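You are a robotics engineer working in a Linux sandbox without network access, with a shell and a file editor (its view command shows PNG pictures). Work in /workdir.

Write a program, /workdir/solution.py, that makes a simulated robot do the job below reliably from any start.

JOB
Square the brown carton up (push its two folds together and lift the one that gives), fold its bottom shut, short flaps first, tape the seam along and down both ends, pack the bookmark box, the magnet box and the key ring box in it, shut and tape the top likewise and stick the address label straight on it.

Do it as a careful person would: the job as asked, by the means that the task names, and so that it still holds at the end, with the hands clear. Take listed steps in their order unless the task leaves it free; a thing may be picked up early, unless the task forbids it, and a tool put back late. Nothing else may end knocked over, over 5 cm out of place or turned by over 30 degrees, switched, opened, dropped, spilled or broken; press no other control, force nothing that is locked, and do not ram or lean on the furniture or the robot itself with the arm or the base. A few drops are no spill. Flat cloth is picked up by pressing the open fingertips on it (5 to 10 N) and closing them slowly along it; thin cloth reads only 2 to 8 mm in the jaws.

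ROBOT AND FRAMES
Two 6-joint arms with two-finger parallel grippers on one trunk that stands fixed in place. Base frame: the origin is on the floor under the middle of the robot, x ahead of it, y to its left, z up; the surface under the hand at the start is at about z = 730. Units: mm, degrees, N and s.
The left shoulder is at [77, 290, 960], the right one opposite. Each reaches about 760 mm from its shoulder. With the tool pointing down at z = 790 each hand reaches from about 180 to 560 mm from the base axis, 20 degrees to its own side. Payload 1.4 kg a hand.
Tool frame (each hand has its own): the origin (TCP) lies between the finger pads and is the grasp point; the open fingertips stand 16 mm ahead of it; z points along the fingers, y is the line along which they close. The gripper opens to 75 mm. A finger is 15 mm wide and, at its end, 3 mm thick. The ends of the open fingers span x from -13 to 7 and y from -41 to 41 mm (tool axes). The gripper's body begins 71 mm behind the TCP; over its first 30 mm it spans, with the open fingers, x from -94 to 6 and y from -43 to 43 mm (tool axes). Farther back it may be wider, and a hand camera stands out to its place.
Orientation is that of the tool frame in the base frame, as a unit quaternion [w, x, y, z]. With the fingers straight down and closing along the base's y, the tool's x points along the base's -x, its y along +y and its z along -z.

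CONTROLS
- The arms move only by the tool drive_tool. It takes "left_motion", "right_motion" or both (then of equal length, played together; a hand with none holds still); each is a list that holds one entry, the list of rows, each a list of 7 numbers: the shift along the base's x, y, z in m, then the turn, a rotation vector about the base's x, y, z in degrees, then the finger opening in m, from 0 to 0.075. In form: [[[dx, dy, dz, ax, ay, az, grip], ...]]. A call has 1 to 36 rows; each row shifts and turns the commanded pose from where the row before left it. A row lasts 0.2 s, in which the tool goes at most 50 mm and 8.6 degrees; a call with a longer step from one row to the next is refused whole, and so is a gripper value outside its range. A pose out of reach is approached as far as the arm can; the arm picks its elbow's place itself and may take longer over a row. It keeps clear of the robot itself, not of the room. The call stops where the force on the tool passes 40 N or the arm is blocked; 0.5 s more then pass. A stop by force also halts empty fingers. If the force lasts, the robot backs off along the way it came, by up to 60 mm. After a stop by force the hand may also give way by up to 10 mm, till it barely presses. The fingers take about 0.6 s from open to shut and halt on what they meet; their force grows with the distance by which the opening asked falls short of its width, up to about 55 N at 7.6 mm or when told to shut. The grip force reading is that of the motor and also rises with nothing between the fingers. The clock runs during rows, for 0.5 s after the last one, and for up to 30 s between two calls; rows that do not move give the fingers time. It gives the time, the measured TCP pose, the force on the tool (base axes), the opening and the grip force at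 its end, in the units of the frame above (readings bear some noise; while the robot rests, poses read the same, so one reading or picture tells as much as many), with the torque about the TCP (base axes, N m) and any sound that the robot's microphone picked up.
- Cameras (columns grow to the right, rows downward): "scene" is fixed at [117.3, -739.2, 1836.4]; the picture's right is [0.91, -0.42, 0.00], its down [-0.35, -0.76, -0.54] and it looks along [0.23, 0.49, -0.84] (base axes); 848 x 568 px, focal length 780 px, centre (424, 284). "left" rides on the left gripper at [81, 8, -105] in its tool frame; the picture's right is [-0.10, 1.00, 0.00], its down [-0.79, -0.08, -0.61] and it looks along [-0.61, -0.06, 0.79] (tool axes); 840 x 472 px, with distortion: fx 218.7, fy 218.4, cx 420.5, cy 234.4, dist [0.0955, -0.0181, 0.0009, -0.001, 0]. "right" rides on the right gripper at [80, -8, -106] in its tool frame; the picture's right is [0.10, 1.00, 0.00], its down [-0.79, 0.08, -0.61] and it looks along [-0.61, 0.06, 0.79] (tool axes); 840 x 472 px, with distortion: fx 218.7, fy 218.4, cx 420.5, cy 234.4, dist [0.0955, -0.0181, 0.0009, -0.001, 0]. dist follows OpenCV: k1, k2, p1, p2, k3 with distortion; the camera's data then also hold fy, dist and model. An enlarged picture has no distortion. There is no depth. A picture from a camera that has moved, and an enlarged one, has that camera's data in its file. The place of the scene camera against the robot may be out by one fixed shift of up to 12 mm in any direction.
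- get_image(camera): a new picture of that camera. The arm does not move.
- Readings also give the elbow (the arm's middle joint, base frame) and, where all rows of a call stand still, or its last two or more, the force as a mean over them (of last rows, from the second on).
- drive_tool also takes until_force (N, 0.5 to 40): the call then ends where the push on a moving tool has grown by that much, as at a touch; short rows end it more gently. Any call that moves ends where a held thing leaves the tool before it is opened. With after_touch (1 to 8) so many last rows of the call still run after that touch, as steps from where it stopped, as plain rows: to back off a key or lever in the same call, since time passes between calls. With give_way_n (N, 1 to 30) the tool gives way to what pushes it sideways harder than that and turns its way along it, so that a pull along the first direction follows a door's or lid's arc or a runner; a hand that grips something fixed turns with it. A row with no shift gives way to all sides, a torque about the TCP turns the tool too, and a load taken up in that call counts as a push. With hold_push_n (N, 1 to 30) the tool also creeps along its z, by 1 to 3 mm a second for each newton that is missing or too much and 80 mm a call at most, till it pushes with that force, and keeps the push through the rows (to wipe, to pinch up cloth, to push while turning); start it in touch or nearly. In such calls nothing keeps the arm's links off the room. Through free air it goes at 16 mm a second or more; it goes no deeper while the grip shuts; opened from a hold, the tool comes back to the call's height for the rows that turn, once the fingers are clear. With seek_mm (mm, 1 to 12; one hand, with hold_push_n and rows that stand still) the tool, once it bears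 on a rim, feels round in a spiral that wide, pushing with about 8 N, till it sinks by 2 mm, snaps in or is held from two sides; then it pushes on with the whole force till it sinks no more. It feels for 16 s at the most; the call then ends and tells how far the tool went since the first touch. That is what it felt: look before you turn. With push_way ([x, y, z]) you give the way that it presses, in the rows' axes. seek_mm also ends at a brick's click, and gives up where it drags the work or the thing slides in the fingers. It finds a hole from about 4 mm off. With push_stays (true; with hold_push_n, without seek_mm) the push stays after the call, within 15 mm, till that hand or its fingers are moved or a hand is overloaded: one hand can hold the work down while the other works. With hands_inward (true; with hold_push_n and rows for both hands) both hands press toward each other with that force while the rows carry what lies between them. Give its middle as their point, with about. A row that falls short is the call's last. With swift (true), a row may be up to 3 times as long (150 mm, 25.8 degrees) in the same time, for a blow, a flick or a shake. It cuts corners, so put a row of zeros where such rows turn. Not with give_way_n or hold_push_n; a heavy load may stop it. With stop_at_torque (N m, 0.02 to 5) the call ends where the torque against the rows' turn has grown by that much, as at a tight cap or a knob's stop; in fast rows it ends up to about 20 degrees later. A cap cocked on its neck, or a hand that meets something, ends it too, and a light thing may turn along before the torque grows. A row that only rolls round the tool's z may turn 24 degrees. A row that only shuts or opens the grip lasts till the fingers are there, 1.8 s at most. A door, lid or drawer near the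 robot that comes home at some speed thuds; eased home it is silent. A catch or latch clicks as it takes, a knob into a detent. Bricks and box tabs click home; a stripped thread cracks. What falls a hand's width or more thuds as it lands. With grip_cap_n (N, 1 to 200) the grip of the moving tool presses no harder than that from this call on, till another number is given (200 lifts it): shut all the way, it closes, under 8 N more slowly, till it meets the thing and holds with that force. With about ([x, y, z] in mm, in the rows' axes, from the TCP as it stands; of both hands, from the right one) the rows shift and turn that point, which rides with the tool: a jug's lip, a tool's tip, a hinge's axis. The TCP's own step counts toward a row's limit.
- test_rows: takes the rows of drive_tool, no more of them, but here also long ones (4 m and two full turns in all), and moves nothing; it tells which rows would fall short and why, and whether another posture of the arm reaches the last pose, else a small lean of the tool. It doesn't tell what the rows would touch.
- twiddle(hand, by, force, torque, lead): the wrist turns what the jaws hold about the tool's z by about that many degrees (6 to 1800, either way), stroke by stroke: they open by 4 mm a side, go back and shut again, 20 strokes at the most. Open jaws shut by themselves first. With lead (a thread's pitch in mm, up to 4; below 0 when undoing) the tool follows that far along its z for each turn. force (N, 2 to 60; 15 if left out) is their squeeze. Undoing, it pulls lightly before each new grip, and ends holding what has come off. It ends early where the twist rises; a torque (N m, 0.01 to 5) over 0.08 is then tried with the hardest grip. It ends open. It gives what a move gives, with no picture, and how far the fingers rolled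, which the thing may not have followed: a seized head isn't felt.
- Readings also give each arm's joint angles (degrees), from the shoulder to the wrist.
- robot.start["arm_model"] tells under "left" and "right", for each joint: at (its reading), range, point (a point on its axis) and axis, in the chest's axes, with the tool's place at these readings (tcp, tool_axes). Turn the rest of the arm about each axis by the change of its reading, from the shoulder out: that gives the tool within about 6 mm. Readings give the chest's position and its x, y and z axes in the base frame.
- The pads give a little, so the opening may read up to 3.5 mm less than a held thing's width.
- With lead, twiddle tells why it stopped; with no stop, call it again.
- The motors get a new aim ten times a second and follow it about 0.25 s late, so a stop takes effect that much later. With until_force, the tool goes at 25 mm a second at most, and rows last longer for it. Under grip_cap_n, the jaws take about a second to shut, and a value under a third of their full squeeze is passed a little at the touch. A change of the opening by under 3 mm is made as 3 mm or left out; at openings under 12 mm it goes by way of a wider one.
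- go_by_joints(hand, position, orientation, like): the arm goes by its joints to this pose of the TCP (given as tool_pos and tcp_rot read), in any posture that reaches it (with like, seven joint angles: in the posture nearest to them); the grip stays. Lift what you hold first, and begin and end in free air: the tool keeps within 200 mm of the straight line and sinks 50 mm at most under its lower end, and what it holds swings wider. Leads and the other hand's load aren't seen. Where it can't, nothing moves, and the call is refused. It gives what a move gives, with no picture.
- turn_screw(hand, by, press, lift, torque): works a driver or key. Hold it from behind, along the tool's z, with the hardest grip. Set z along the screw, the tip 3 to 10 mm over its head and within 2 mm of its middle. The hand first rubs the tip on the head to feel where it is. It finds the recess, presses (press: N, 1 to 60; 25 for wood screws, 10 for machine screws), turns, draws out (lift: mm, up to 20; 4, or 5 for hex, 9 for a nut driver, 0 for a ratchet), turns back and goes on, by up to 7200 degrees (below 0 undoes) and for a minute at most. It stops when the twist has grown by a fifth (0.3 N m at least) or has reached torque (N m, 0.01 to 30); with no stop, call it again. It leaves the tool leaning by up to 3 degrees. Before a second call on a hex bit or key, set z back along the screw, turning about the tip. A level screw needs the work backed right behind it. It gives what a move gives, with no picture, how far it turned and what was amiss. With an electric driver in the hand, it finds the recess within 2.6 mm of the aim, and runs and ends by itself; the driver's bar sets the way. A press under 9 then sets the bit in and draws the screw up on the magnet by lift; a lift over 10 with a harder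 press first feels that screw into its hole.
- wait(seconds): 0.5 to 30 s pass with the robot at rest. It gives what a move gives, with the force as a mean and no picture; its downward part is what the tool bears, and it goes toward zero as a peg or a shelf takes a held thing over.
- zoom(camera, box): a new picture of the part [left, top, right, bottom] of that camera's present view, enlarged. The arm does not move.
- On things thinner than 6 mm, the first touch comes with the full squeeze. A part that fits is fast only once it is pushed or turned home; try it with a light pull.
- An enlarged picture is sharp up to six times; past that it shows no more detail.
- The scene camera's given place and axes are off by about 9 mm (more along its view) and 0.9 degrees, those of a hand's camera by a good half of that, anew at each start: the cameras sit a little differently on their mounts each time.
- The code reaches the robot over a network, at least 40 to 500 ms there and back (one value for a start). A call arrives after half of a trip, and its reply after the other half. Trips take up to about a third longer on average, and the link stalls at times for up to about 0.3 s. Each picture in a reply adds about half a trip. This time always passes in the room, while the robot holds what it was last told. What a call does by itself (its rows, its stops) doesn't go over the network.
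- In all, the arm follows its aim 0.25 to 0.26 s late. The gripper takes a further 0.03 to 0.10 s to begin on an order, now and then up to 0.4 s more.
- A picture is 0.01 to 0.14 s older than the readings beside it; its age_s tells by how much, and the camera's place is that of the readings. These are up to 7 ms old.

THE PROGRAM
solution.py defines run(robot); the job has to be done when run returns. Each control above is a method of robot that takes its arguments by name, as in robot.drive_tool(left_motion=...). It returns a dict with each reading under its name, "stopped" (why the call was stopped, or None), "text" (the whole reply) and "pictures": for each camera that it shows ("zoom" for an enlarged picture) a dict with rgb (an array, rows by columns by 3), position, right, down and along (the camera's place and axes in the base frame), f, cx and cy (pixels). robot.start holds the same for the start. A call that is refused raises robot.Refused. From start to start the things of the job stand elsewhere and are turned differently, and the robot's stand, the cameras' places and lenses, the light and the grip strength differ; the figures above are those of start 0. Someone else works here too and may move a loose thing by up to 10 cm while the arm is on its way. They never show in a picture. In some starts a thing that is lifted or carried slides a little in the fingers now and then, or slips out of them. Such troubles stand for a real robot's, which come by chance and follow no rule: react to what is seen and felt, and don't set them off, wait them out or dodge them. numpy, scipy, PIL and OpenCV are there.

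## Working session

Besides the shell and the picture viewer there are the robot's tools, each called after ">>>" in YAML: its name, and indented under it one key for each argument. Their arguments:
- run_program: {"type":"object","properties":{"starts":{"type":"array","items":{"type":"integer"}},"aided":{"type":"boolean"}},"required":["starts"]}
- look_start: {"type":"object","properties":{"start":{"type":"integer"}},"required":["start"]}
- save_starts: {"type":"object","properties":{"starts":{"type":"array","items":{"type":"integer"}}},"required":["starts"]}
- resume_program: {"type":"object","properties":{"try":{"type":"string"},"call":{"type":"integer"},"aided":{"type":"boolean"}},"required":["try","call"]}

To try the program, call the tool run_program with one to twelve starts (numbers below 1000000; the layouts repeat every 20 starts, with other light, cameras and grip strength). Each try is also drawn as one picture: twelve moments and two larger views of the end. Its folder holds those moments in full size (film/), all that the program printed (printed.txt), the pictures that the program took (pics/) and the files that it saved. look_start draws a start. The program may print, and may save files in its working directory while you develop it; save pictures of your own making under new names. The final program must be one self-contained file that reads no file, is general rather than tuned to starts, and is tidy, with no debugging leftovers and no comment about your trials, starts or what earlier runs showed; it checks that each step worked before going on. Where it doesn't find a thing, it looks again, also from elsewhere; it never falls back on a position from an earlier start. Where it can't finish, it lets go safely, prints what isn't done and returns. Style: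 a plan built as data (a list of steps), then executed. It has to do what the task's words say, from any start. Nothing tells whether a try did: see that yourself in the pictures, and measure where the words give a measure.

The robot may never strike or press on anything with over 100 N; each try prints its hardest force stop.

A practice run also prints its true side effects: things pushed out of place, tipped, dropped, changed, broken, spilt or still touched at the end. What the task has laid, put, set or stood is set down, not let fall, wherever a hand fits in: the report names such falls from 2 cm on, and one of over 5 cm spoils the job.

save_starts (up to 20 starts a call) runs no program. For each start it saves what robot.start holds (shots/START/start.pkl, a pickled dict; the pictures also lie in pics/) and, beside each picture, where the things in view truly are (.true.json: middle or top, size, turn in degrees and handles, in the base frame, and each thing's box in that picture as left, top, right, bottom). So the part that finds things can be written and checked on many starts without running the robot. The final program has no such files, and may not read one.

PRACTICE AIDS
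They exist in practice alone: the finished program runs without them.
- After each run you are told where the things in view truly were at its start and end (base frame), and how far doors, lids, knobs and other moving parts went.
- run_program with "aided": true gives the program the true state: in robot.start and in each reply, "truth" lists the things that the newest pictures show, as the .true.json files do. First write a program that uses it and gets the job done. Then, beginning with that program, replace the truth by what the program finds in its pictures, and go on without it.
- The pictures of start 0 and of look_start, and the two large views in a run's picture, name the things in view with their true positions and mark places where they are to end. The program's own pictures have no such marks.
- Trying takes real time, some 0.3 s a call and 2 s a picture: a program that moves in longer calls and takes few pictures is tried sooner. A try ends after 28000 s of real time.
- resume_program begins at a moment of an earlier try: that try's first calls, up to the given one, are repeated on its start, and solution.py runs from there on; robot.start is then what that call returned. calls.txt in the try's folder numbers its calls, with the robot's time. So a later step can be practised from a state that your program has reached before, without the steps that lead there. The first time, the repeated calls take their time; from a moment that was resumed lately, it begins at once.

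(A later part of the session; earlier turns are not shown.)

```bash
cd /workdir/dev && sed -n '1,215p' ../fin/f_job.py; sed -n '/^def back_off/,$p' ../fin/z_plan.py
```

```text
# ---------------------------------------------------------------- the job's state, and looking at it

CARTON, GUN, FEEDER, LABEL = "carton", "tape gun", "label feeder", "label"
PARK = {hand: Aim(vec(200, 500 * SIDE[hand], 1040), leaning(50 * SIDE[hand], 20), 75.0) for hand in HANDS}
CLEAR_SIGHT = ry(-9)[:, 2]  # in the tool frame: the middle of what the camera sees past the fingers
GOOD_MATCH = 0.62
Load = namedtuple("Load", "name origin gap")
Load.__doc__ = "What a hand carries: its name, how it lay before, and how far it keeps the fingers apart."


def nearest_first(*offsets):
    """All combinations of the offsets, those from the start of each list first."""
    ranks = sorted(itertools.product(*(range(len(values)) for values in offsets)), key=norm)
    return [tuple(values[k] for values, k in zip(offsets, rank)) for rank in ranks]


def both_ways(step, count):
    return [0] + [sign * step * k for k in range(1, count + 1) for sign in (1, -1)]


def displacement(a, b):
    return float(np.linalg.norm(a.outline - replace(a, centre=b.centre, rotation=b.rotation).outline, axis=1).max())


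def choose(options, score, what, enough=25, least=2):
    option, margin = best(options, score, enough)
    if margin < least:
        raise Trouble(f"there is no room to {what}")
    return option


class Job:
    """What is known of the room, and the means to look at it."""

    def __init__(self, robot):
        self.rig = Rig(robot)
        self.things = self.rig.things
        self.things.update(unknown=Unknown(vec(0, 0, 0), np.eye(3)), table=Table(vec(100, 330, TABLE_Z), np.eye(3)))
        self.tints = self.gun_home = self.hold = None
        self.last_seen = None  # the carton, as opposed to where it is taken to be
        self.loads, self.lost = {}, set()
        self.fold_force = 17  # with which the flat carton's folds are pushed next
        self.holding = False  # whether the left hand keeps the long flaps down
        self.sealed = False  # whether one whole strip of tape lies over them
        self.labelled = False

    @property
    def carton(self):
        return self.things[CARTON]

    @carton.setter
    def carton(self, carton):
        self.things[CARTON] = carton

    @contextmanager
    def supposing(self, name, thing):
        """For planning: the room with one thing elsewhere."""
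        actual, self.things[name] = self.things[name], thing
        try:
            yield
        finally:
            self.things[name] = actual

    def space(self, thing, *without, overhang=15):
        """How far a thing would be from all others, and from hanging too far over the table's edge."""
        foot = thing.outline[thing.outline[:, 2] < thing.outline[:, 2].min() + 12]
        return min(gaps(thing.outline, self.rig.solids("table", *without)).min(),
                   overhang + 20 - self.things["table"].overhang(foot))

    def park(self, *hands):
        away = {hand: PARK[hand] for hand in hands if norm(self.rig[hand].aim.tcp - PARK[hand].tcp) > 20}
        self.rig.travel(away)

    def take(self, hand, name, aim, gap):
        """Notes that the hand has shut on a thing, which lies in it as if the hand were at the aim."""
        self.loads[hand] = Load(name, self.things.pop(name), gap)
        self.rig[hand].cargo = self.loads[hand].origin.seen_from(aim)

    def leave(self, hand, place):
        """Notes that the hand's load now lies at that place, if that is of any concern."""
        name, self.rig[hand].cargo = self.loads.pop(hand).name, None
        self.things.update({name: place} if place else {})

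    def sight_load(self, hand, cameras, turns=("roll", "pitch", "turn")):
        """Measures how the load lies in the hand."""
        arm, name = self.rig[hand], self.loads[hand].name
        views, here = [View(self.rig, camera) for camera in cameras], arm.here()
        fit = refine(arm.cargo.carried(here), views, self.screens(name), ("x", "y", "z", *turns))
        if fit.match < GOOD_MATCH:
            raise Trouble(f"the {name} can't be made out in the hand")
        arm.cargo = fit.thing.seen_from(here)

    def view_from(self, hand, eye, target):
        """Takes the camera to about the eye, with the target in plain sight."""
        arm, solids, other = self.rig[hand], self.rig.solids(), self.rig[OTHER[hand]].bulk()

        def aims():
            for *shift, roll in nearest_first((0, -50, 50, -100, -160), both_ways(65, 2), (0, -50, 50, 100), both_ways(30, 3)):
                rotation = axes(target - eye - shift, SHOULDER[hand] - eye - 150 * UP) @ rz(roll) @ ry(9)
                yield Aim(eye + shift - rotation @ arm.model.mount_at, rotation, 75.0 if arm.cargo is None else 0.0)

        def score(aim, floor):
            q, margin = arm.solve(aim)
            return 3 * margin if 3 * margin <= max(floor, 0) else min(3 * margin, self.rig.clearance(hand, q, 75, solids, other))

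        self.rig.travel({hand: choose(aims(), score, f"look with the {hand} hand", least=8)})
        return View(self.rig, hand)

    def screens(self, name):
        """What may hide a thing from the cameras."""
        held = [self.rig[hand].cargo.carried(self.rig[hand].here()) for hand, load in self.loads.items() if load.name != name]
        standing = [thing for other, thing in self.things.items() if other not in (name, "unknown", "table")]
        return ROBOT_BODY + [part for thing in standing + held for part in thing.blocks()]

    def search(self, name, views):
        """Looks for a thing in all that the views show, or widely round its last place."""
        others, last = self.screens(name), self.things.get(name)
        if name == CARTON:
            if last is None:
                return find_flat_carton(views, others)
            return find_carton([last] + [self.last_seen] * (self.last_seen.upright != last.upright), views, others)
        near = None if last is None else last.centre
        if name in BOXES:
            floors = [TABLE_Z] if last is None else [TABLE_Z, TABLE_Z + 30][:1 + int(self.things["table"].overhang([near]) > -100)]
            return max((find_box(name, views, self.tints, others, near, floor) for floor in floors), key=worth)
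        return (find_gun if name == GUN else find_feeder)(views, self.tints, others, near)

    def accept(self, name, fit, doubt=0.0):
        """Notes a fit if it is good, and tells whether it was."""
        good = fit.match > GOOD_MATCH + doubt and fit.seen > 250
        if good:
            thing = fit.thing
            if name in BOXES and name in self.things:
                thing = thing.placed(thing.centre, wrap(thing.yaw, self.things[name].yaw, 180))
            self.things[name] = thing
            self.last_seen = thing if name == CARTON else self.last_seen
        return good

    def busy(self, hand):
        return hand in self.loads or self.rig[hand].cargo is not None or any(self.rig[hand].aim.push)

    def find(self, name, hand, free=(), spans=None, afresh=False):
        """Goes and looks at a thing, from more and more places until it is found."""
        views = []
        if not self.busy(OTHER[hand]):
            self.park(OTHER[hand])
        for turn, out, height, doubt in ((0, 170, 300, 0.14), (-50, 200, 280, 0.08), (50, 200, 280, 0.04), (0, 60, 350, 0)):
            target = self.things[name].centre
            away = rz(turn) @ unit(at_height(SHOULDER[hand] - target, 0))
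            views.append(self.view_from(hand, target + out * away + height * UP, target))
            close = not afresh and locate(self.things[name], views, self.screens(name), {**NEARBY, **(spans or {})}, free)
            if (close and self.accept(name, close, doubt)) or self.accept(name, self.search(name, views), doubt):
                return
        raise Trouble(f"the {name} can't be found")

    def glance(self, name, hands, free=(), spans=None):
        """Looks at a thing from where the hands are. Tells whether it was seen near its last place."""
        views = [View(self.rig, hand) for hand in hands]
        fit = locate(self.things[name], views, self.screens(name), {**NEARBY, **(spans or {})}, free)
        return self.accept(name, fit, -0.06 if name == CARTON and displacement(self.carton, fit.thing) < 9 else 0.02)

    def approach(self, name, goals, free=(), leeway=18):
        """Brings the hands up to a thing and makes sure that it still lies there."""
        goals = {hand: goals[hand] for hand in HANDS if hand in goals}
        before = self.things[name]
        try:
            self.rig.travel(goals)
        except Blocked:
            self.park(*(hand for hand in HANDS if hand in goals or not self.busy(hand)))
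            self.rig.travel(goals)
        if not self.glance(name, goals, free):
            self.find(name, next(iter(goals)), free)
            if displacement(before, self.things[name]) < leeway:
                self.rig.travel(goals)
        if displacement(before, self.things[name]) >= leeway:
            raise Moved(f"the {name} has moved")


CALIBRATION_JOINTS = {
    LEFT: ((43, 43, 50, 55, 123, 38), (29, 35, 70, 34, 52, -52), (19, 31, 102, -16, 20, -9),
           (50, 19, 155, -75, 110, 84), (39, 35, 62, 70, 82, -76), (-57, 13, 134, 72, 27, 3),
           (20, 39, 60, 75, 67, 58), (94, 1, 152, -72, 158, -85), (15, -73, 146, 35, 65, 62)),
    RIGHT: ((36, 42, 71, 76, 156, 94), (-35, 14, 153, -53, 30, 42), (-21, 35, 83, 66, 47, 43),
            (36, 39, 75, 78, 122, -21), (-18, 7, 115, 14, 38, -100), (32, 4, 155, -73, 121, 33),
            (57, 6, 151, -42, 158, -110), (37, 48, 45, 58, 111, 38), (32, -54, 165, -9, 123, 44))}
# Eyes and targets: a first round over the table, and a second for what that missed.
SURVEYS = ({LEFT: (((290, 230, 1090), (340, 170, 730)), ((420, 120, 1100), (580, 80, 760)), ((300, 60, 1090), (330, -30, 730))),
            RIGHT: (((300, -200, 1100), (360, -170, 730)), ((420, -300, 1100), (560, -250, 740)),
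                    ((380, -500, 1090), (520, -560, 750)), ((260, -480, 1090), (300, -570, 730)))},
           {LEFT: (((260, 60, 1060), (220, 90, 730)), ((400, 280, 1080), (560, 120, 760)), ((380, -20, 1100), (480, -60, 730))),
            RIGHT: (((260, -330, 1080), (260, -280, 730)), ((380, -120, 1100), (500, -40, 730)), ((330, -640, 1060), (440, -620, 750)))})
LEVEL_SPREAD = vec(0.5, 0.5, 6)  # of the frame's roll, pitch and height


def look_round(job, sights, hand):
    views = [job.view_from(hand, vec(*eye), vec(*target)) for eye, target in sights[hand]]
    job.park(hand)
    return views


def reframe(job, views, tilt, shift):
    """Tilts and shifts the frame in which the arms are reckoned. The things stay at their heights."""
    def anew(point):
        return TABLE_Z * UP + tilt @ (point - TABLE_Z * UP) + shift

    for hand, arm in job.rig.arms.items():
        arm.model = replace(arm.model, shift=anew(SHOULDER[hand] + arm.model.shift) - SHOULDER[hand], tilt=tilt @ arm.model.tilt)
        arm.aim = arm.here()
    for name, thing in job.things.items():
        job.things[name] = thing.placed(anew(thing.centre), thing.yaw)
    for view in views:
        view.place(job.rig)

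def back_off(job, hand):
    """Lets go of the carton and takes the hand away from it."""
    arm = job.rig[hand]
    here = arm.here().gripping(max(arm.gap(), min(arm.gap() + 25, 75.0) * (arm.read("finger_force") > 4)))
    ways = [[here, here.back(back), here.back(back).up(up)] for back in (50, 25, 0) for up in (50, 20, 0)]
    way = best(ways, lambda aims, floor: min(arm.solve(aim)[1] for aim in aims[1:]), 0)[0]
    try:
        job.rig.move(*({hand: aim} for aim in way), speed=12, loose=True)
    except Trouble as trouble:
        print(f"Backing off: {trouble}.")


def free_hands(job, keep=()):
    """After a trouble: notes what has slipped out, sets down what has not, and looks for what fell."""
    rig = job.rig
    rig.take_reading(rig.robot.wait(seconds=1))
    for hand, load in list(job.loads.items()):
        if rig[hand].gap() < load.gap - 6:
            below = rig[hand].cargo.carried(rig[hand].here())
            job.leave(hand, load.origin.placed(below.centre, below.yaw))
            job.lost.add((load.name, hand))
    for hand in HANDS:
        if hand not in job.loads and not (hand == LEFT and job.holding) and norm(rig[hand].aim.tcp - PARK[hand].tcp) > 20:
            back_off(job, hand)
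    for hand in [hand for hand, load in job.loads.items() if load.name not in keep]:
        put_back(job, hand)
    for name, hand in sorted(job.lost):
        job.find(name, hand)
        job.lost.remove((name, hand))


def take_stock(job):
    """After a trouble: frees the hands and looks at the carton anew."""
    free_hands(job, [LABEL])
    if job.gun_home is not None and not job.holding:
        job.find(CARTON, RIGHT, afresh=True)


def attempt(job, step):
    """Tries a step a few times, and tells whether it was done."""
    tries, troubled = TRIES, False
    while tries > 0:
        try:
            if troubled:
                take_stock(job)
            troubled = False
            step.action(job, *step.arguments)
            return True
        except Moved as news:
            print(f"About to {step.words}: {news}.")
            tries, troubled = tries - 0.25, any(map(job.busy, HANDS))
        except (Trouble, job.rig.robot.Refused) as trouble:
            print(f"Trying to {step.words}: {trouble}.")
            tries, troubled = tries - 1, True
    return False


def give_up(job):
    job.holding, job.lost = False, set()
    try:
        free_hands(job)
        job.park(*HANDS)
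    except (Trouble, job.rig.robot.Refused) as trouble:
        print(f"Letting go: {trouble}.")


def run(robot):
    job = Job(robot)
    for number, step in enumerate(PLAN):
        if not attempt(job, step):
            give_up(job)
            print("Not done: " + "; ".join(step.words for step in PLAN[number:]) + ".")
            return
    print("The carton is packed, taped shut and labelled.")
```

```bash
cd /workdir/dev && sed -n '/^class Aim/,$p' ../fin/b_rig.py
```

```text
class Aim:
    """Where a hand is to be, and with what force it is to push there at a point of the tool."""
    tcp: np.ndarray
    rotation: np.ndarray
    grip: float
    push: np.ndarray = field(default_factory=NO_PUSH.copy)
    at: np.ndarray = field(default_factory=TIP.copy)

    @property
    def point(self):
        return self.tcp + self.rotation @ self.at

    def moved(self, shift):
        return replace(self, tcp=self.tcp + shift, push=NO_PUSH)

    def up(self, height):
        return self.moved(height * UP)

    def back(self, length):
        return self.moved(-length * self.rotation[:, 2])

    def gripping(self, grip):
        return replace(self, grip=grip)

    def pushing(self, force):
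        return replace(self, push=np.asarray(force, float))

    def toward(self, other, share):
        def mix(a, b):
            return a + (b - a) * share
        rotation = spin(turn_of(other.rotation @ self.rotation.T) * share) @ self.rotation
        return Aim(mix(self.tcp, other.tcp), rotation, other.grip, mix(self.push, other.push), mix(self.at, other.at))


def tip_at(point, rotation, grip=0.0, at=TIP):
    return Aim(point - rotation @ at, rotation, grip, at=at)


def balls(hand, links, grip, cargo=None):
    """The bulk of an arm, as rows of x, y, z and radius."""
    finger = FINGER + (0, grip / 2, 0, 0)
    tool = [finger, finger * (1, -1, 1, 1), GRIPPER, [[84, 8 * SIDE[hand], -110, 22]]]
    tool = np.vstack(tool if cargo is None else tool + [cargo.bulk])
    tool[:, :3] = tool[:, :3] @ links.rotation.T + links.tcp
    _, shoulder, elbow, forearm_end, wrist, _ = links.points
    along, motor = links.frames[2][:, 0], links.frames[3][:, 2]
    arm = [(*wrist, 35), (*(wrist + 60 * motor), 40), (*((wrist + forearm_end) / 2 + 20 * motor), 32), (*elbow, 58)]
    arm += [(*(forearm_end - d * along), 38 if d in (0, 240) else 34) for d in range(0, 241, 40)]
    arm += [(*(shoulder + (elbow - shoulder) * share), 42) for share in (0, 0.2, 0.4, 0.6, 0.8)]
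    return np.vstack([tool, arm])


def apart(a, b):
    return (cdist(a[:, :3], b[:, :3]) - a[:, 3:] - b[:, 3]).min()


class Arm:
    """One arm: its model, what it was last told, and what it holds."""

    def __init__(self, hand, start):
        picture = start["pictures"][hand]
        self.hand, self.reading = hand, start
        tcp, rotation = self.sent = self.read_pose()
        facing = axes(np.array(picture["along"]), np.array(picture["right"]))
        self.model = ArmModel(hand, rotation.T @ (picture["position"] - tcp), rotation.T @ facing)
        self.trim = np.zeros(6)
        self.cargo = None  # what it holds, in the tool frame
        self.aim = Aim(tcp, rotation, 75.0)
        self.aim = self.here()

    def read(self, name):
        return self.reading[f"{self.hand}_{name}"]

    def read_pose(self):
        w, x, y, z = self.read("tcp_rot")
        return vec(*self.read("tool_pos")), Rotation.from_quat([x, y, z, w]).as_matrix()

    def read_joints(self):
        return vec(*self.read("joint angles"))[[0, 1, 3, 4, 5, 6]]

    def loaded_joints(self):
        """The joints as read, less what the links bend under the load and the push."""
        q = self.read_joints()
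        return q - self.model.flex * self.torques(q, self.aim)

    def joints(self):
        q = self.loaded_joints()
        return q + self.model.error(q)

    def pose(self, q=None):
        return self.model.links(self.joints() if q is None else q)[3:]

    def here(self):
        """The aim that asks for nothing but the present pose."""
        return Aim(*self.pose(), self.aim.grip, at=self.aim.at)

    def gap(self):
        return self.read("finger_gap")

    def bulk(self, q=None, grip=None):
        links = self.model.links(self.joints() if q is None else q)
        return balls(self.hand, links, self.gap() if grip is None else grip, self.cargo)

    def room(self, q, grip, own, solids, give=0.0):
        """The distance of the arm's bulk from the solids, and from the robot's body as the robot reckons it from the command."""
        least = (gaps(own[:-5, :3], solids) - own[:-5, 3]).min()
        if not np.any(give) and (gaps(own[:-5, :3], OWN_BODY) - own[:-5, 3]).min() > 50:
            return least
        read = balls(self.hand, chain(self.hand, q - self.model.error(q) + give), grip)[:-5]
        return min(least, (gaps(read[:, :3], OWN_BODY) - read[:, 3]).min() - 2)

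    def solve(self, aim):
        """True joint angles for an aim, and how many degrees they stay off the limits."""
        q, margin = self.model.inverse(aim.tcp, aim.rotation)
        if q is None:
            return None, margin
        q_read = q - self.model.offsets
        return q, min((q_read - LIMITS[:, 0]).min(), (LIMITS[:, 1] - q_read).min(), q[2] - 18)

    def torques(self, q, aim):
        """What the joints have to bear for the load and the push."""
        links = self.model.links(q)
        torque = joint_torques(links, aim.point, aim.push)
        if self.cargo is not None:
            torque += joint_torques(links, self.cargo.carried(aim).at(*self.cargo.balance), self.cargo.weight * UP)
        return torque

    def give(self, q, aim):
        """How far joints and links give under the load and the push."""
        return self.torques(q, aim) * (np.degrees(1 / STIFFNESS) + self.model.flex)

    def command(self, aim):
        """The pose to ask for, so that the hand truly gets to the aim."""
        q, margin = self.solve(aim)
        if margin < -4:
            raise Trouble(f"the {self.hand} hand can't reach {aim.tcp.round()}")
        return forward(self.hand, q - self.model.error(q) + self.trim + self.give(q, aim))

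    def correct(self, share, blocked=NO_PUSH):
        """Trims the command by a share of what the hand is off, except along a blocked direction."""
        aim = self.aim.moved(blocked * np.dot(self.here().point - self.aim.point, blocked))
        wanted = self.solve(aim)[0]
        if wanted is not None:
            self.trim = self.trim + share * (wanted - self.joints())


class Rig:
    """Moves the arms in true coordinates, round the things that stand in the room."""

    def __init__(self, robot):
        self.robot = robot
        self.arms = {hand: Arm(hand, robot.start) for hand in HANDS}
        self.things = {}
        self.heard = []
        self.random = np.random.default_rng(0)

    def __getitem__(self, hand):
        return self.arms[hand]

    def solids(self, *without, extra=()):
        standing = [b for name, thing in self.things.items() if name not in without for b in thing.blocks()]
        return stacked(ROBOT_BODY + standing + list(extra))

    def take_reading(self, reply):
        for arm in self.arms.values():
            arm.reading = {name: value for name, value in reply.items() if name.startswith(arm.hand + "_")}
        self.heard += re.findall(r"[a-z]+", " ".join(re.findall(r"heard: (.*)", reply["text"])))

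    # -- straight moves

    def send(self, tracks, **options):
        """Plays equally long lists of aims. Gives the reason for a stop, if any."""
        poses = {hand: [self[hand].sent] + [self[hand].command(aim) for aim in track] for hand, track in tracks.items()}
        count = len(next(iter(tracks.values())))
        plan = []
        for i in range(count):
            ends = {hand: (Aim(*poses[hand][i], 0), Aim(*poses[hand][i + 1], tracks[hand][i].grip)) for hand in tracks}
            parts = max(rows_between(a, b, 49, 8.5) for a, b in ends.values())
            plan += [(i, {hand: a.toward(b, (k + 1) / parts) for hand, (a, b) in ends.items()}) for k in range(parts)]
        for first in range(0, len(plan), 36):
            batch = plan[first:first + 36]
            lines = {hand: [Aim(*self[hand].sent, 0)] + [row[hand] for _, row in batch] for hand in tracks}
            motions = {f"{hand}_motion": [[row_of(a, b) for a, b in zip(line, line[1:])]]
                       for hand, line in lines.items()}
            reply = self.robot.drive_tool(**motions, **options)
            self.take_reading(reply)
            stop = reply["stopped"] or next((line for line in reply["text"].splitlines() if "out of reach" in line), None)
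            shortfalls = np.array(re.findall(r"short by ([0-9.]+) mm and ([0-9.]+) degrees", reply["text"]), float)
            slight = not reply["stopped"] and len(shortfalls) and (shortfalls <= SLIGHT).all()
            for hand, line in lines.items():
                self.book(self[hand], line, tracks[hand][batch[-1][0]], stop if not slight or f"{hand} hand" in stop else None)
                self[hand].aim = tracks[hand][batch[-1][0]] if slight else self[hand].aim
            if stop and not slight:
                for hand in set(HANDS) - set(tracks):
                    self[hand].sent = self[hand].read_pose()
                return stop
        return None

    def brace(self, hand):
        """A stop slackens the idle hand too: this takes its push or its load up again."""
        if any(self[hand].aim.push) or self[hand].cargo is not None:
            self.send({hand: [self[hand].aim]})

    @staticmethod
    def book(arm, line, aim, stop):
        """Notes where a call has left the commanded pose."""
        if not stop:
            arm.sent, arm.aim = (line[-1].tcp, line[-1].rotation), aim
            return
        arm.sent = arm.read_pose()
        if "on the row's line" in stop:
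            spots = [a.toward(b, share) for a, b in zip(line, line[1:]) for share in np.linspace(0, 1, 11)]
            nearest = min(spots, key=lambda spot: norm(spot.tcp - arm.sent[0]))
            arm.sent = nearest.tcp, nearest.rotation
        short = re.match(rf"{arm.hand} hand out of reach.*\(row (\d+):.* short by ([0-9.]+) mm", stop)
        if short and norm(arm.sent[0] - line[int(short[1])].tcp) > float(short[2]) + 6:  # it leans on something
            last, before = line[int(short[1])], line[int(short[1]) - 1]
            reached = last.toward(before, min(1, float(short[2]) / max(norm(last.tcp - before.tcp), 1)))
            arm.sent = reached.tcp, reached.rotation
        arm.aim = aim
        arm.aim = arm.here()

    def move(self, *steps, speed=25, turn=7, touch=None, loose=False, **options):
        """Goes straight through the steps, each a dict of aims by hand; speed and turn are per row.

        With touch (N) it ends at a touch and tells whether there was one. With loose, it goes on
        when something that lay between the fingers leaves them.
        """
        latest = {hand: self[hand].aim for step in steps for hand in step}
        tracks = {hand: [] for hand in latest}
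        for step in steps:
            goal = {**latest, **step}
            count = max(rows_between(latest[hand], goal[hand], speed, turn) for hand in goal)
            for hand in goal:
                tracks[hand] += [latest[hand].toward(goal[hand], (i + 1) / count) for i in range(count)]
            latest = goal
        if touch:
            options["until_force"] = touch
        stop, idle = self.send(tracks, **options), set(HANDS) - set(tracks)
        while stop and loose and "left the tool" in stop:
            for hand in idle:
                self.brace(hand)
            done = int(np.argmin(sum(cdist([self[hand].aim.tcp], [aim.tcp for aim in track])[0]
                                     for hand, track in tracks.items())))
            done = min(done + 1, len(next(iter(tracks.values()))) - 1)
            tracks = {hand: track[done:] for hand, track in tracks.items()}
            stop = self.send(tracks, **options)
        if stop and not (touch and "as much as was asked" in stop):
            raise Trouble(stop.split(";")[0])
        for hand in idle if stop else ():
            self.brace(hand)
        return bool(stop)

    def grip(self, hands, opening, force=200):
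        """Opens or shuts the fingers where they are."""
        step = {hand: self[hand].aim.gripping(opening) for hand in hands}
        self.move(step, loose=True, grip_cap_n=force)

    def settle(self, *hands):
        """Makes up for friction in the joints, until the hands are at their aims."""
        for _ in range(2):
            off = [hand for hand in hands if rows_between(self[hand].here(), self[hand].aim, 1.2, 0.7) > 1]
            if not off:
                return
            for hand in off:
                self[hand].correct(0.85)
            self.move({hand: self[hand].aim for hand in off})

    def feel_down(self, hand, depth, force=4):
        """Lowers the hand to a touch and gives the aim there."""
        if not self.move({hand: self[hand].aim.up(-depth)}, speed=4, touch=force):
            raise Trouble(f"the {hand} hand found nothing under it")
        return self[hand].aim

    # -- moves through free air

    def clearance(self, hand, q, grip, solids, other):
        own = self[hand].bulk(q, grip)
        return min(self[hand].room(q, grip, own, solids), apart(own, other) - ARMS_APART)

    def ease(self, moments, without=(), floor=-math.inf):
        """The least margin over some moments, in mm to anything; a degree to a joint's limit counts as 3.

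        A moment is a dict of aims by hand. Under "at" it may have a thing that the fingertips work on:
        to that and to the table, the fingers may come the nearer the nearer their tips are. Under
        "cargo" it may have what the hands hold, by hand.
        """
        least, solved = math.inf, []
        for moment in moments:
            joints = {}
            for hand in moment.keys() & HANDS:
                joints[hand], margin = self[hand].solve(moment[hand])
                least = min(least, 3 * margin if margin > 0 else margin - 200)
                if least <= floor or joints[hand] is None:
                    return least
            solved.append((moment, joints))
        solids, table = self.solids("table", *without), self.things["table"].blocks()
        for moment, joints in solved:
            worked, bulks = stacked(table + (moment["at"].blocks() if "at" in moment else [])), []
            for hand, q in joints.items():
                aim, cargo = moment[hand], moment.get("cargo", {}).get(hand)
                own = balls(hand, self[hand].model.links(q), aim.grip, cargo)
                depth = np.linalg.norm(((own[:, :3] - aim.tcp) @ aim.rotation - TIP)[:, ::2], axis=1)
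                depth[TOOL_BALLS:len(own) - ARM_BALLS] = 0
                close = (gaps(own[:, :3], worked).min(0) - own[:, 3]) * np.maximum(1, 90 / np.maximum(depth, 1))
                give = self[hand].give(q, aim) if any(aim.push) else 0.0
                least = min(least, close[depth > 26].min(), self[hand].room(q, aim.grip, own, solids, give))
                bulks.append(balls(hand, self[hand].model.links(q + give), aim.grip, cargo) if any(aim.push) else own)
            for a, b in itertools.permutations(bulks, 2):
                least = min(least, apart(a, b), apart(a[-ARM_BALLS:], b) - ARMS_APART)
            if least <= floor:
                break
        return least

    def route(self, hand, goal, solids, other, distance, room=28.0):
        """Joint angles of a way that keeps clear of everything and ends at that distance from the other arm, or None."""
        arm = self[hand]
        low, high = LIMITS.T + arm.model.offsets + [[1], [-1]]
        first, (last, margin) = np.clip(arm.joints(), low, high), arm.solve(goal)
        grip = max(goal.grip, arm.gap())
        if margin < -1 or apart(arm.bulk(last, grip), other) < distance:
            return None
        ends = [(q, self.clearance(hand, q, grip, solids, other) - 3) for q in (first, last)]

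        def free(a, b):
            count = math.ceil(span(a, b) / 18)
            for i in self.random.permutation(count):
                q = a + (b - a) * (i + 1) / count
                needed = min(room, *(least + 0.08 * span(q, end) for end, least in ends))
                if self.clearance(hand, q, grip, solids, other) < needed:
                    return False
            return True

        def sample(spread):
            q = first + (last - first) * self.random.random() + spread * (self.random.normal(size=6) * 20 - (0, 12, 0, 0, 0, 0))
            return np.clip(q, np.maximum(low, (-95, -60, 25, -88, 2, -118)), np.minimum(high, (100, 90, 165, 88, 178, 118)))

        return connect(first, last, free, sample)

    def travel(self, goals, without=(), speed=42):
        """Takes the hands to their goals through free air, one after the other."""
        solids = self.solids(*without)
        for order in itertools.permutations(goals):
            bulks, routes = {hand: self[hand].bulk() for hand in HANDS}, {}
            for hand in order:
                routes[hand] = self.route(hand, goals[hand], solids, bulks[OTHER[hand]], 0 if hand == order[-1] else 45)
                if routes[hand] is None:
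                    break
                bulks[hand] = self[hand].bulk(routes[hand][-1], goals[hand].grip)
            else:
                for hand, route in routes.items():
                    self.follow(hand, route, goals[hand], speed)
                return
        raise Blocked(f"no free way for the {' and '.join(goals)} hand")

    def follow(self, hand, route, goal, speed):
        arm, track = self[hand], []
        for a, b in zip(route, route[1:]):
            spots = [Aim(*arm.pose(a + (b - a) * share), goal.grip) for share in np.linspace(0, 1, 9)]
            count = math.ceil(sum(max(norm(u.tcp - v.tcp) / speed, norm(turn_of(u.rotation @ v.rotation.T)) * 5.4 / speed)
                                  for u, v in zip(spots, spots[1:])) + 1e-6)
            track += [Aim(*arm.pose(a + (b - a) * (i + 1) / count), goal.grip) for i in range(count)]
            track.append(track[-1])
        track[-1] = goal
        arm.trim = np.zeros(6)
        shutting = len(track) // 2 * (goal.grip < arm.gap() - 25)  # the robot checks a call with the fingers as they are
        for part in filter(None, (track[:shutting], track[shutting:])):
            stop = self.send({hand: part})
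            if stop:
                raise (Blocked if "the other arm" in stop else Trouble)(stop.split(";")[0])
        if arm.cargo is None and rows_between(Aim(*arm.sent, 0), Aim(*arm.read_pose(), 0), 3, 1.5) > 1:
            arm.sent = arm.read_pose()
            self.move({hand: goal})


def rows_between(a, b, speed, turn):
    angle = norm(turn_of(b.rotation @ a.rotation.T))
    return max(1, math.ceil(max(norm(b.tcp - a.tcp) / speed, angle / turn) - 1e-6))


def row_of(a, b):
    return [*((b.tcp - a.tcp) / 1000).tolist(), *turn_of(b.rotation @ a.rotation.T).tolist(), float(b.grip) / 1000]


def span(a, b):
    """Roughly how far an arm sweeps between two sets of joint angles (mm)."""
    return norm((a - b) * REACH_PER_DEGREE)


def connect(first, last, free, sample, tries=500):
    """Grows a tree of free moves from each end until they meet, then cuts the corners."""
    if free(first, last):
        return [first, last]
    trees = [[first]], [[last]]

    def nearest(tree, q):
        return min(tree, key=lambda branch: span(branch[-1], q))

    for attempt in range(tries):
        side, q = attempt % 2, sample(min(2.0, 0.4 + attempt / 100))
        branch = nearest(trees[side], q)
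        q = branch[-1] + (q - branch[-1]) * min(1, (120 if attempt % 4 > 1 else 400) / max(span(q, branch[-1]), 1))
        if not free(branch[-1], q):
            continue
        trees[side].append(branch + [q])
        rest = nearest(trees[1 - side], q)
        if free(q, rest[-1]):
            way = branch + [q] + rest[::-1]
            way, short, i = way[::-1] if side else way, [first], 0
            while i < len(way) - 1:
                i = next(j for j in range(len(way) - 1, i, -1) if j == i + 1 or free(way[i], way[j]))
                short.append(way[i])
            return short
    return None
```

```bash
cp -r /workdir/fin /tmp/fin_ctx20; cd /workdir/dev && grep -n "working_grasp\|carrying_grasp\|gun_moments\|gun_aim\|pick_gun\|set_down(" ../fin/*.py dry3.py | grep -v "^../fin/g_clear" ; python3 - <<'E'
from ed import sub
s=open('/workdir/fin/g_clear.py').read()
i=s.index('# -- the tape gun')
s=s[:i]+'''# -- the tape gun

GunGrasp = namedtuple("GunGrasp", "along tilt roll lean")
GunGrasp.__doc__ = "Where along its handle the gun is taken, and the tool's tilt along it, its roll, and its lean across it."
WORKING_GRASP = GunGrasp(-38, 18, 180, 0)
GUN_GRASPS = [GunGrasp(*values, lean) for lean in (0, 22, -22, 68, -68)
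              for values in nearest_first((-60, -85, -110), (10, 0, 20, 30, -10, 40, -25, -40), (0, 180))]


def gun_aim(gun, grasp):
    """The open hand round the gun's handle, with the lower finger clear of the table."""
    rotation = rz(gun.yaw) @ rx(grasp.lean) @ leaning(0, grasp.tilt, grasp.roll)
    return Aim(gun.at(grasp.along, -17, 0) + 0.13 * abs(grasp.lean) * UP, rotation, 60.0)


def gun_ease(job, gun, grasp, floor):
    aim = gun_aim(gun, grasp)
    return job.rig.ease([{RIGHT: stage, "at": gun} for stage in (aim, *way_out(aim))], [GUN], floor)


def pick_gun(job, grasp):
    rig = job.rig
    job.approach(GUN, {RIGHT: way_out(gun_aim(job.things[GUN], grasp))[-1].gripping(75.0)})
    aim = gun_aim(job.things[GUN], grasp)
    near, clear = ({RIGHT: stage} for stage in way_out(aim))
    rig.move(near)
    rig.settle(RIGHT)
    if rig.move({RIGHT: aim}, speed=5, touch=7):
        rig.move(near, clear)
        raise Trouble("the fingers met something beside the tape gun's handle")
    rig.settle(RIGHT)
    rig.grip([RIGHT], 0.0)
    if not 17 < rig[RIGHT].gap() < 26 + min(20, 0.5 * abs(grasp.lean)):
        rig.grip([RIGHT], aim.grip)
        rig.move(near, clear)
        raise Trouble("the tape gun's handle is not between the fingers")
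    job.take(RIGHT, GUN, rig[RIGHT].here(), 22)


def gun_move(job, targets):
    """The first of the targets that the gun can be moved to: the target, and the grasp as it is before and after."""
    gun = job.things[GUN]
    grasps = [(grasp, margin) for grasp in GUN_GRASPS if (margin := gun_ease(job, gun, grasp, 2)) > 2]
    moves = ((target, grasp, grasp._replace(lean=grasp.lean * (1 if target.face_up == gun.face_up else -1)), margin)
             for target in targets for grasp, margin in grasps if target.face_up == gun.face_up or abs(grasp.lean) > 45)
    return choose(moves, lambda move, floor: min(move[3], gun_ease(job, move[0], move[2], floor)),
                  "move the tape gun", enough=min(12, max([0] + [margin for _, margin in grasps])))[:3]


def shift_gun(job, targets):
    """Moves the gun to one of the targets: just off the table, unless it has to be turned over or to pass something."""
    rig, gun = job.rig, job.things[GUN]
    target, before, after = gun_move(job, targets)
    low = gun.face_up == target.face_up and min(job.space(stage, GUN, overhang=200) for stage in between(gun, target, 8)) > 0
    pick_gun(job, before)
    job.gun_home = job.gun_home or job.loads[RIGHT].origin
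    there = gun_aim(target, after).gripping(0.0)
    if low:
        rig.move({RIGHT: rig[RIGHT].aim.up(18)}, {RIGHT: there.up(18)}, speed=10, turn=4)
    else:
        lift_off(job, RIGHT)
        rig.travel({RIGHT: there.up(75)}, speed=20)
        rig.move({RIGHT: there.up(35)}, speed=8)
        rig[RIGHT].cargo = target.seen_from(there)
    set_down(job, RIGHT, target)
    job.find(GUN, RIGHT)


def readiness(job, gun, floor=0):
    """By what margin the gun lies out of the carton's way, and so that it can be taken for taping."""
    least = min(job.space(gun, GUN, overhang=70), GUN_EDGE + 25 - gun.outline[:, 1].max()) if gun.face_up else -100
    for grasp in (GUN_GRASPS[0], WORKING_GRASP):
        least = min(least, gun_ease(job, gun, grasp, floor)) if least > floor else least
    return least


def ready_gun(job):
    """Lays the gun ready for taping, in as many moves as that takes."""
    for _ in range(5):
        gun = job.things[GUN]
        if job.gun_home is not None and readiness(job, gun) > 0:
            return
        spots = itertools.product(range(280, 480, 20), range(-700, -520, 20), (35, 45, 55))
        places = sorted((Gun(vec(x, y, gun.centre[2]), rz(yaw)) for x, y, yaw in spots), key=partial(displacement, job.gun_home or gun))
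        ready = choose(places, partial(readiness, job), "lay the tape gun ready")
        stages = (lying.placed(spot.centre, ready.yaw + turn) for lying in (ready, gun)
                  for spot in between(gun, ready, 3)[::-1] for turn in both_ways(-30, 6))
        shift_gun(job, [ready] + [stage for stage in stages if displacement(gun, stage) > 40 and job.space(stage, GUN, overhang=70) > 10])
    raise Trouble("the tape gun does not come to lie ready")


def return_gun(job):
    job.find(GUN, RIGHT)
    shift_gun(job, [job.gun_home])
    if displacement(job.things[GUN], job.gun_home) > 25:
        raise Trouble("the tape gun is not where it was to be set down")
'''
open('/workdir/fin/g_clear.py','w').write(s)
sub('g','''def set_down(job, hand, target):''','''def way_out(aim):
    """Two aims that take the open hand off a thing. A finger that lies under it is drawn out first."""
    if abs(aim.rotation[2, 1]) < 0.7:
        return [aim.up(45), aim.up(80)]
    drawn = aim.moved(-45 * unit(at_height(aim.rotation[:, 2], 0)))
    return [drawn, drawn.up(70)]


def set_down(job, hand, target):''')
sub('g','''    rig.move({hand: arm.aim.up(75)}, loose=True)''','''    rig.move(*({hand: stage} for stage in way_out(arm.aim)), loose=True)''')
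sub('j','seen_from(working_grasp(job.things[GUN]))','seen_from(gun_aim(job.things[GUN], WORKING_GRASP))')
sub('j','''        ready_gun(job)
        pick_gun(job, working_grasp)
        rig.move({RIGHT: rig[RIGHT].aim.up(90)}, speed=15)''','''        job.find(GUN, RIGHT)
        ready_gun(job)
        pick_gun(job, WORKING_GRASP)
        rig.move({RIGHT: rig[RIGHT].aim.up(80)}, speed=15)''')
sub('d','''    spacing, weight, balance = 9, 4.6, (20, -10, 0)

''','''    spacing, weight, balance = 9, 4.6, (20, -10, 0)

    @property
    def yaw(self):
        return heading(self.rotation[:, 0])

    @property
    def face_up(self):
        """Whether it lies on the side on which it can be taken for taping."""
        return self.rotation[2, 2] > 0

''')
E
grep -n "def displacement" -A3 ../fin/f_job.py; grep -n "ready_gun" ../fin/*.py; grep -n "def edge_samples" -B1 -A22 ../fin/*.py | cut -d- -f3- | head -60
```

```text
../fin/j_tape.py:44:    held = job.things[GUN].seen_from(working_grasp(job.things[GUN]))
../fin/j_tape.py:136:        pick_gun(job, working_grasp)
dry3.py:24:                    if f.f_code.co_name=='pick_gun': r[h+'_finger_gap']=22
dry3.py:41:            if name in('table',CARTON) or (name==GUN and {'pick_gun','set_down'}&set(names)) or (name==FEEDER and 'take_label' in names) or (name in BOXES and ({'pick_box','set_down','lower_into_carton'}&set(names) or s.step>15)): continue
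23:def displacement(a, b):
24-    return float(np.linalg.norm(a.outline - replace(a, centre=b.centre, rotation=b.rotation).outline, axis=1).max())
25-
26-
../fin/g_clear.py:258:def ready_gun(job):
../fin/j_tape.py:136:        ready_gun(job)
../fin/z_plan.py:9:    Step("lay the tape gun ready", ready_gun),

../fin/e_find.py:9:def edge_samples(thing, spacing=None):
    """For points along the thing's sharp edges: which edge each lies on, and how far along it."""
    edges = np.array(thing.edges())
    counts = np.maximum(1, np.round(np.linalg.norm(edges[:, 1] - edges[:, 0], axis=1) / (spacing or thing.spacing)))
    counts = counts.astype(int) * thing.sharp()
    return np.repeat(np.arange(len(edges)), counts), np.concatenate([(np.arange(n) + 0.5) / max(n, 1) for n in counts])


def edge_points(thing, samples):
    edges = np.array(thing.edges())[samples[0]] @ thing.rotation.T + thing.centre
    return edges[:, 0] + (edges[:, 1] - edges[:, 0]) * samples[1][:, None], unit(edges[:, 1] - edges[:, 0])


def hidden(eye, points, blocks):
    """Which points lie behind one of the blocks."""
    if not blocks:
        return np.zeros(len(points), bool)
    solids = stacked(blocks)
    start = (eye - solids.centre)[:, None] @ solids.rotation
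    way = unit(points - eye) @ solids.rotation + 1e-9
    half = np.maximum(solids.half - 1.5, 0.1)[:, None]
    a, b = (-half - start) / way, (half - start) / way
    entry, leave = np.minimum(a, b).max(-1), np.maximum(a, b).min(-1)
```

```bash
cd /workdir/dev && python3 - <<'E'
from ed import sub
sub('d','''    spacing, weight, balance = 9, 4.6, (20, -10, 0)

''','''    face_up: bool = True  # whether it lies on the side from which it can be taken for taping
    spacing, weight, balance = 9, 4.6, (20, -10, 0)

''')
sub('d','''    @property
    def face_up(self):
        """Whether it lies on the side on which it can be taken for taping."""
        return self.rotation[2, 2] > 0

''','')
sub('d','''        return (circle(*GUN_HUB[:2], 37, 25) + circle(*GUN_HUB[:2], 53, 24)
                + cuboid(-88.5, -17, 64, 10, -17, 17) + circle(*GUN_ROLLER[:2], 11.5, 25, 6))''','''        side = 1 if self.face_up else -1
        return (circle(*GUN_HUB[:2], 37, 25 * side) + circle(*GUN_HUB[:2], 53, 24 * side)
                + cuboid(-88.5, -17, 64, 10, -17, 17) + circle(*GUN_ROLLER[:2], 11.5, 25 * side, 6))''')
sub('j','''        job.find(GUN, RIGHT)
        ready_gun(job)''','''        ready_gun(job)''')
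sub('g','''as that takes."""
''','''as that takes."""
    job.find(GUN, RIGHT)
''')
sub('e','''def find_gun(views, tints, others, near=None):
    shapes = [(circle(*GUN_HUB[:2], 50, 0), -1), (circle(*GUN_HUB[:2], 36, 0), 1), (rectangle(-88, -17, 64, 13, 0), 1)]
    cover, place, yaw = spot(views, tints, TABLE_Z + 50, coloured(TEAL), shapes, range(-180, 180, 5), near)
    gun = Gun(at_height(place, TABLE_Z + 29), rz(yaw))''','''def find_gun(views, tints, others, face_up):
    over = rx(0 if face_up else 180)
    hub, handle = (over @ GUN_HUB)[:2], (over @ (-88, -17, 0))[:2]
    shapes = [(circle(*hub, 50, 0), -1), (circle(*hub, 36, 0), 1), (rectangle(*handle, 64, 13, 0), 1)]
    cover, place, yaw = spot(views, tints, TABLE_Z + 50, coloured(TEAL), shapes, range(-180, 180, 5))
    gun = Gun(at_height(place, TABLE_Z + 29), rz(yaw) @ over, face_up)''')
sub('f','''        return (find_gun if name == GUN else find_feeder)(views, self.tints, others, near)''','''        if name == GUN:
            return max((find_gun(views, self.tints, others, face_up) for face_up in (True, False)), key=worth)
        return find_feeder(views, self.tints, others, near)''')
sub('z','''        job.find(CARTON, RIGHT, afresh=True)

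''','''        job.find(CARTON, RIGHT, afresh=True)
    if job.gun_home is not None and not job.labelled and readiness(job, job.things[GUN]) <= 0:
        ready_gun(job)

''')
sub('z','frees the hands and looks at the carton anew.','frees the hands, looks at the carton anew, and fetches a tape gun that has strayed.')
sub('k','''        return min(job.space(stage, CARTON, overhang=25) for stage in between(place, place.placed(place.centre, target.yaw), 6))

    shifts = nearest_first(both_ways(12, 4), both_ways(20, 3))''','''        turned = place.placed(place.centre, target.yaw)
        return min(job.space(stage, CARTON, overhang=25) for stage in between(place, turned, 6) + between(turned, target, 6))

    shifts = nearest_first(both_ways(12, 4) + [-60, -72], both_ways(20, 3))''')
sub('k','as it is turned to the target\'s heading."""','as it is turned, and then slid to the target."""')
sub('k','for x, y in shifts), score, 16)[0]','for x, y in shifts), score, min(18, score(target, 0) - 1))[0]')
sub('k','''def steering_tip(carton, hand, tool, off, along):
    """The fingertips on a long wall: off its middle they turn the carton."""
    return tip_at(carton.at(SIDE[hand] * (86.4 + off), SIDE[hand] * along, 15), tool)''','''def steering_tip(carton, hand, tool, off, along, up=0, force=0):
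    """The fingertips on a long wall: off its middle they turn the carton."""
    aim = tip_at(carton.at(SIDE[hand] * (86.4 + off), SIDE[hand] * along, 15 + up), tool)
    return aim.pushing(-SIDE[hand] * force * carton.rotation[:, 0])''')
sub('k','''    def tips(place, off=0, up=0, along=first):
        return {hand: steering_tip(place, hand, tools[hand][0], off, along).up(up) for hand in HANDS}''','''    def tips(place, off=0, up=0, along=first, force=0):
        return {hand: steering_tip(place, hand, tools[hand][0], off, along, up, force) for hand in HANDS}''')
sub('k','steering_tip(job.carton, hand, tool, 25, first).up(60)','steering_tip(job.carton, hand, tool, 25, first, 60)')
sub('k','''    rig.move(tips(turned, -7, 0, 0), tips(target, -7, 0, 0), tips(target, 4, 0, 0), speed=8)''','''    rig.move(tips(turned, -3, 0, 0, 3), speed=8)
    rig.move(tips(target, -3, 0, 0, 3), speed=8)
    rig.move(tips(target, 4, 0, 0), speed=3)''')
E
cat > gg.py <<'E'
"""gg.py: which gun poses can be brought ready"""
from off import *
job=upgrade(obj('098_start31','state08')); mod.RIG[:]=[job.rig]
import time
def sim(gun):
    out=[]
    def shift(job,targets):
        t,a,b=mod.gun_move(job,targets); job.things[GUN]=t; out.append(f'{tuple(a)}>{t.centre[:2].round().tolist()},{t.yaw:.0f},{t.face_up}')
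    mod.shift_gun=shift; mod._Job.find=lambda *a,**k:None
    job.things[GUN]=gun
    try: mod.ready_gun(job)
    except Trouble as e: out.append(str(e))
    return out
for x,y,yaw,up in [(741,-322,98,1),(741,-322,98,0),(741,-322,-82,1),(650,-350,180,1),(600,-350,150,0),(500,-400,-120,1),(500,-400,20,0),(400,-620,35,0),(300,-400,0,1),(300,-400,90,0),(550,-500,-60,0)]:
    t=time.time(); builtins.print(x,y,yaw,up,sim(Gun(vec(x,y,759),rz(yaw)@rx(0 if up else 180),bool(up))),round(time.time()-t,1))
E
python3 gg.py
```

```text
741 -322 98 1 ['there is no room to lay the tape gun ready'] 0.8
741 -322 98 0 ['there is no room to lay the tape gun ready'] 0.7
741 -322 -82 1 ['there is no room to lay the tape gun ready'] 0.8
650 -350 180 1 ['there is no room to lay the tape gun ready'] 0.8
600 -350 150 0 ['there is no room to lay the tape gun ready'] 0.8
500 -400 -120 1 ['there is no room to lay the tape gun ready'] 0.8
500 -400 20 0 ['there is no room to lay the tape gun ready'] 0.8
400 -620 35 0 ['there is no room to lay the tape gun ready'] 0.8
300 -400 0 1 ['there is no room to lay the tape gun ready'] 0.8
300 -400 90 0 ['there is no room to lay the tape gun ready'] 0.8
550 -500 -60 0 ['there is no room to lay the tape gun ready'] 0.8
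```

```bash
cd /workdir/dev && grep -n "^FINGER\|^GRIPPER\|^TOOL_BALLS" -A2 ../fin/b_rig.py; python3 - <<'E'
import sys; sys.path.insert(0,'/workdir/dev')
from off import *
job=upgrade(obj('098_start31','state08')); g=job.things[GUN]
for gr in (GUN_GRASPS[0],WORKING_GRASP,GunGrasp(-85,10,0,0),GunGrasp(-85,10,0,68),GunGrasp(-85,10,0,-68),GunGrasp(-85,10,0,22),GunGrasp(-85,-25,0,0)):
    a=gun_aim(g,gr); builtins.print(gr,[round(job.rig.ease([{RIGHT:s,'at':g}],[GUN]),1) for s in (a,*way_out(a))],[round(job.rig.ease([{RIGHT:s}],[GUN]),1) for s in (a,*way_out(a))])
E
```

```text
6:FINGER = np.array([[x, 1.5 + (16 - z) * 0.13, z, 1.5 + (16 - z) * 0.13] for z in (14, 7, -2, -13, -27, -44, -63)
7-                   for x in np.linspace(4, -11 - (16 - z) * 0.9, 3 + (16 - z) // 20)])
8:GRIPPER = np.array([[x, y, -86, 17] for x in (-80, -56, -32, -8) for y in (-29, 0, 29)]
9-                   + [[-2, y, -68, 12] for y in (-24, 0, 24)]
10-                   + [[-44, 0, -122, 34], [0, 0, -118, 14], [30, 0, -118, 14], [58, 0, -116, 14]], float)
11:TOOL_BALLS, ARM_BALLS = 2 * len(FINGER) + len(GRIPPER) + 1, 16
12-ARMS_APART = 20  # what the robot itself wants between its arms, beyond their bulk
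13-SLIGHT = (7, 3)  # by so many mm and degrees a row may fall short
GunGrasp(along=-60, tilt=10, roll=0, lean=0) [np.float64(1.0), np.float64(54.6), np.float64(33.8)] [np.float64(74.3), np.float64(54.6), np.float64(33.8)]
GunGrasp(along=-38, tilt=18, roll=180, lean=0) [np.float64(19.1), np.float64(46.2), np.float64(45.2)] [np.float64(41.5), np.float64(63.2), np.float64(45.2)]
GunGrasp(along=-85, tilt=10, roll=0, lean=0) [np.float64(21.8), np.float64(55.1), np.float64(34.6)] [np.float64(68.6), np.float64(55.1), np.float64(34.6)]
GunGrasp(along=-85, tilt=10, roll=0, lean=68) [-276.9, -291.4, -289.3] [-276.9, -291.4, -289.3]
GunGrasp(along=-85, tilt=10, roll=0, lean=-68) [np.float64(10.5), np.float64(12.2), np.float64(57.9)] [np.float64(11.8), np.float64(12.2), np.float64(57.9)]
GunGrasp(along=-85, tilt=10, roll=0, lean=22) [-229.3, -230.6, -232.4] [-229.3, -230.6, -232.4]
GunGrasp(along=-85, tilt=-25, roll=0, lean=0) [np.float64(-18.4), np.float64(15.8), np.float64(-203.2)] [np.float64(32.1), np.float64(15.8), np.float64(-203.2)]
```

```bash
cd /workdir/dev && python3 - <<'E'
from ed import sub
sub('g','nearest_first((-60, -85, -110), (10, 0, 20, 30, -10, 40, -25, -40), (0, 180))','nearest_first((-66, -88, -110), (14, 2, 26, -10, 40, -25, -40), (0, 180))')
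E
python3 gg.py
```

```text
741 -322 98 1 ['(-66, 26, 0, -68)>[340.0, -620.0],35,True'] 1.0
741 -322 98 0 ['(-88, 14, 0, -68)>[340.0, -620.0],-55,True', '(-66, 14, 0, 0)>[340.0, -620.0],35,True'] 2.0
741 -322 -82 1 ['(-66, -10, 180, 68)>[340.0, -620.0],155,True', '(-66, -10, 180, 0)>[340.0, -620.0],35,True'] 1.9
650 -350 180 1 ['there is no room to move the tape gun'] 0.9
600 -350 150 0 ['(-66, -25, 180, -68)>[340.0, -620.0],155,True', '(-66, -10, 180, 0)>[340.0, -620.0],35,True'] 1.9
500 -400 -120 1 ['(-66, 2, 180, 0)>[340.0, -620.0],35,True'] 1.0
500 -400 20 0 ['(-66, 14, 0, 0)>[340.0, -620.0],-55,False', '(-88, 26, 0, 68)>[340.0, -620.0],35,True'] 2.1
400 -620 35 0 ['(-66, 2, 180, 0)>[340.0, -620.0],65,False', '(-66, -10, 180, 0)>[340.0, -620.0],95,False', '(-66, -10, 180, 0)>[340.0, -620.0],65,False', '(-66, -10, 180, 0)>[340.0, -620.0],95,False', '(-66, -10, 180, 0)>[340.0, -620.0],65,False', 'the tape gun does not come to lie ready'] 5.6
300 -400 0 1 ['(-110, -10, 0, 22)>[340.0, -620.0],-55,True', '(-66, 14, 0, 0)>[340.0, -620.0],35,True'] 2.1
300 -400 90 0 ['(-66, 2, 180, 0)>[340.0, -620.0],65,False', '(-66, -10, 180, 0)>[340.0, -620.0],95,False', '(-66, -10, 180, 0)>[340.0, -620.0],65,False', '(-66, -10, 180, 0)>[340.0, -620.0],95,False', '(-66, -10, 180, 0)>[340.0, -620.0],65,False', 'the tape gun does not come to lie ready'] 5.6
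550 -500 -60 0 ['(-66, 14, 0, 0)>[340.0, -620.0],-55,False', '(-88, 26, 0, 68)>[340.0, -620.0],35,True'] 2.2
```

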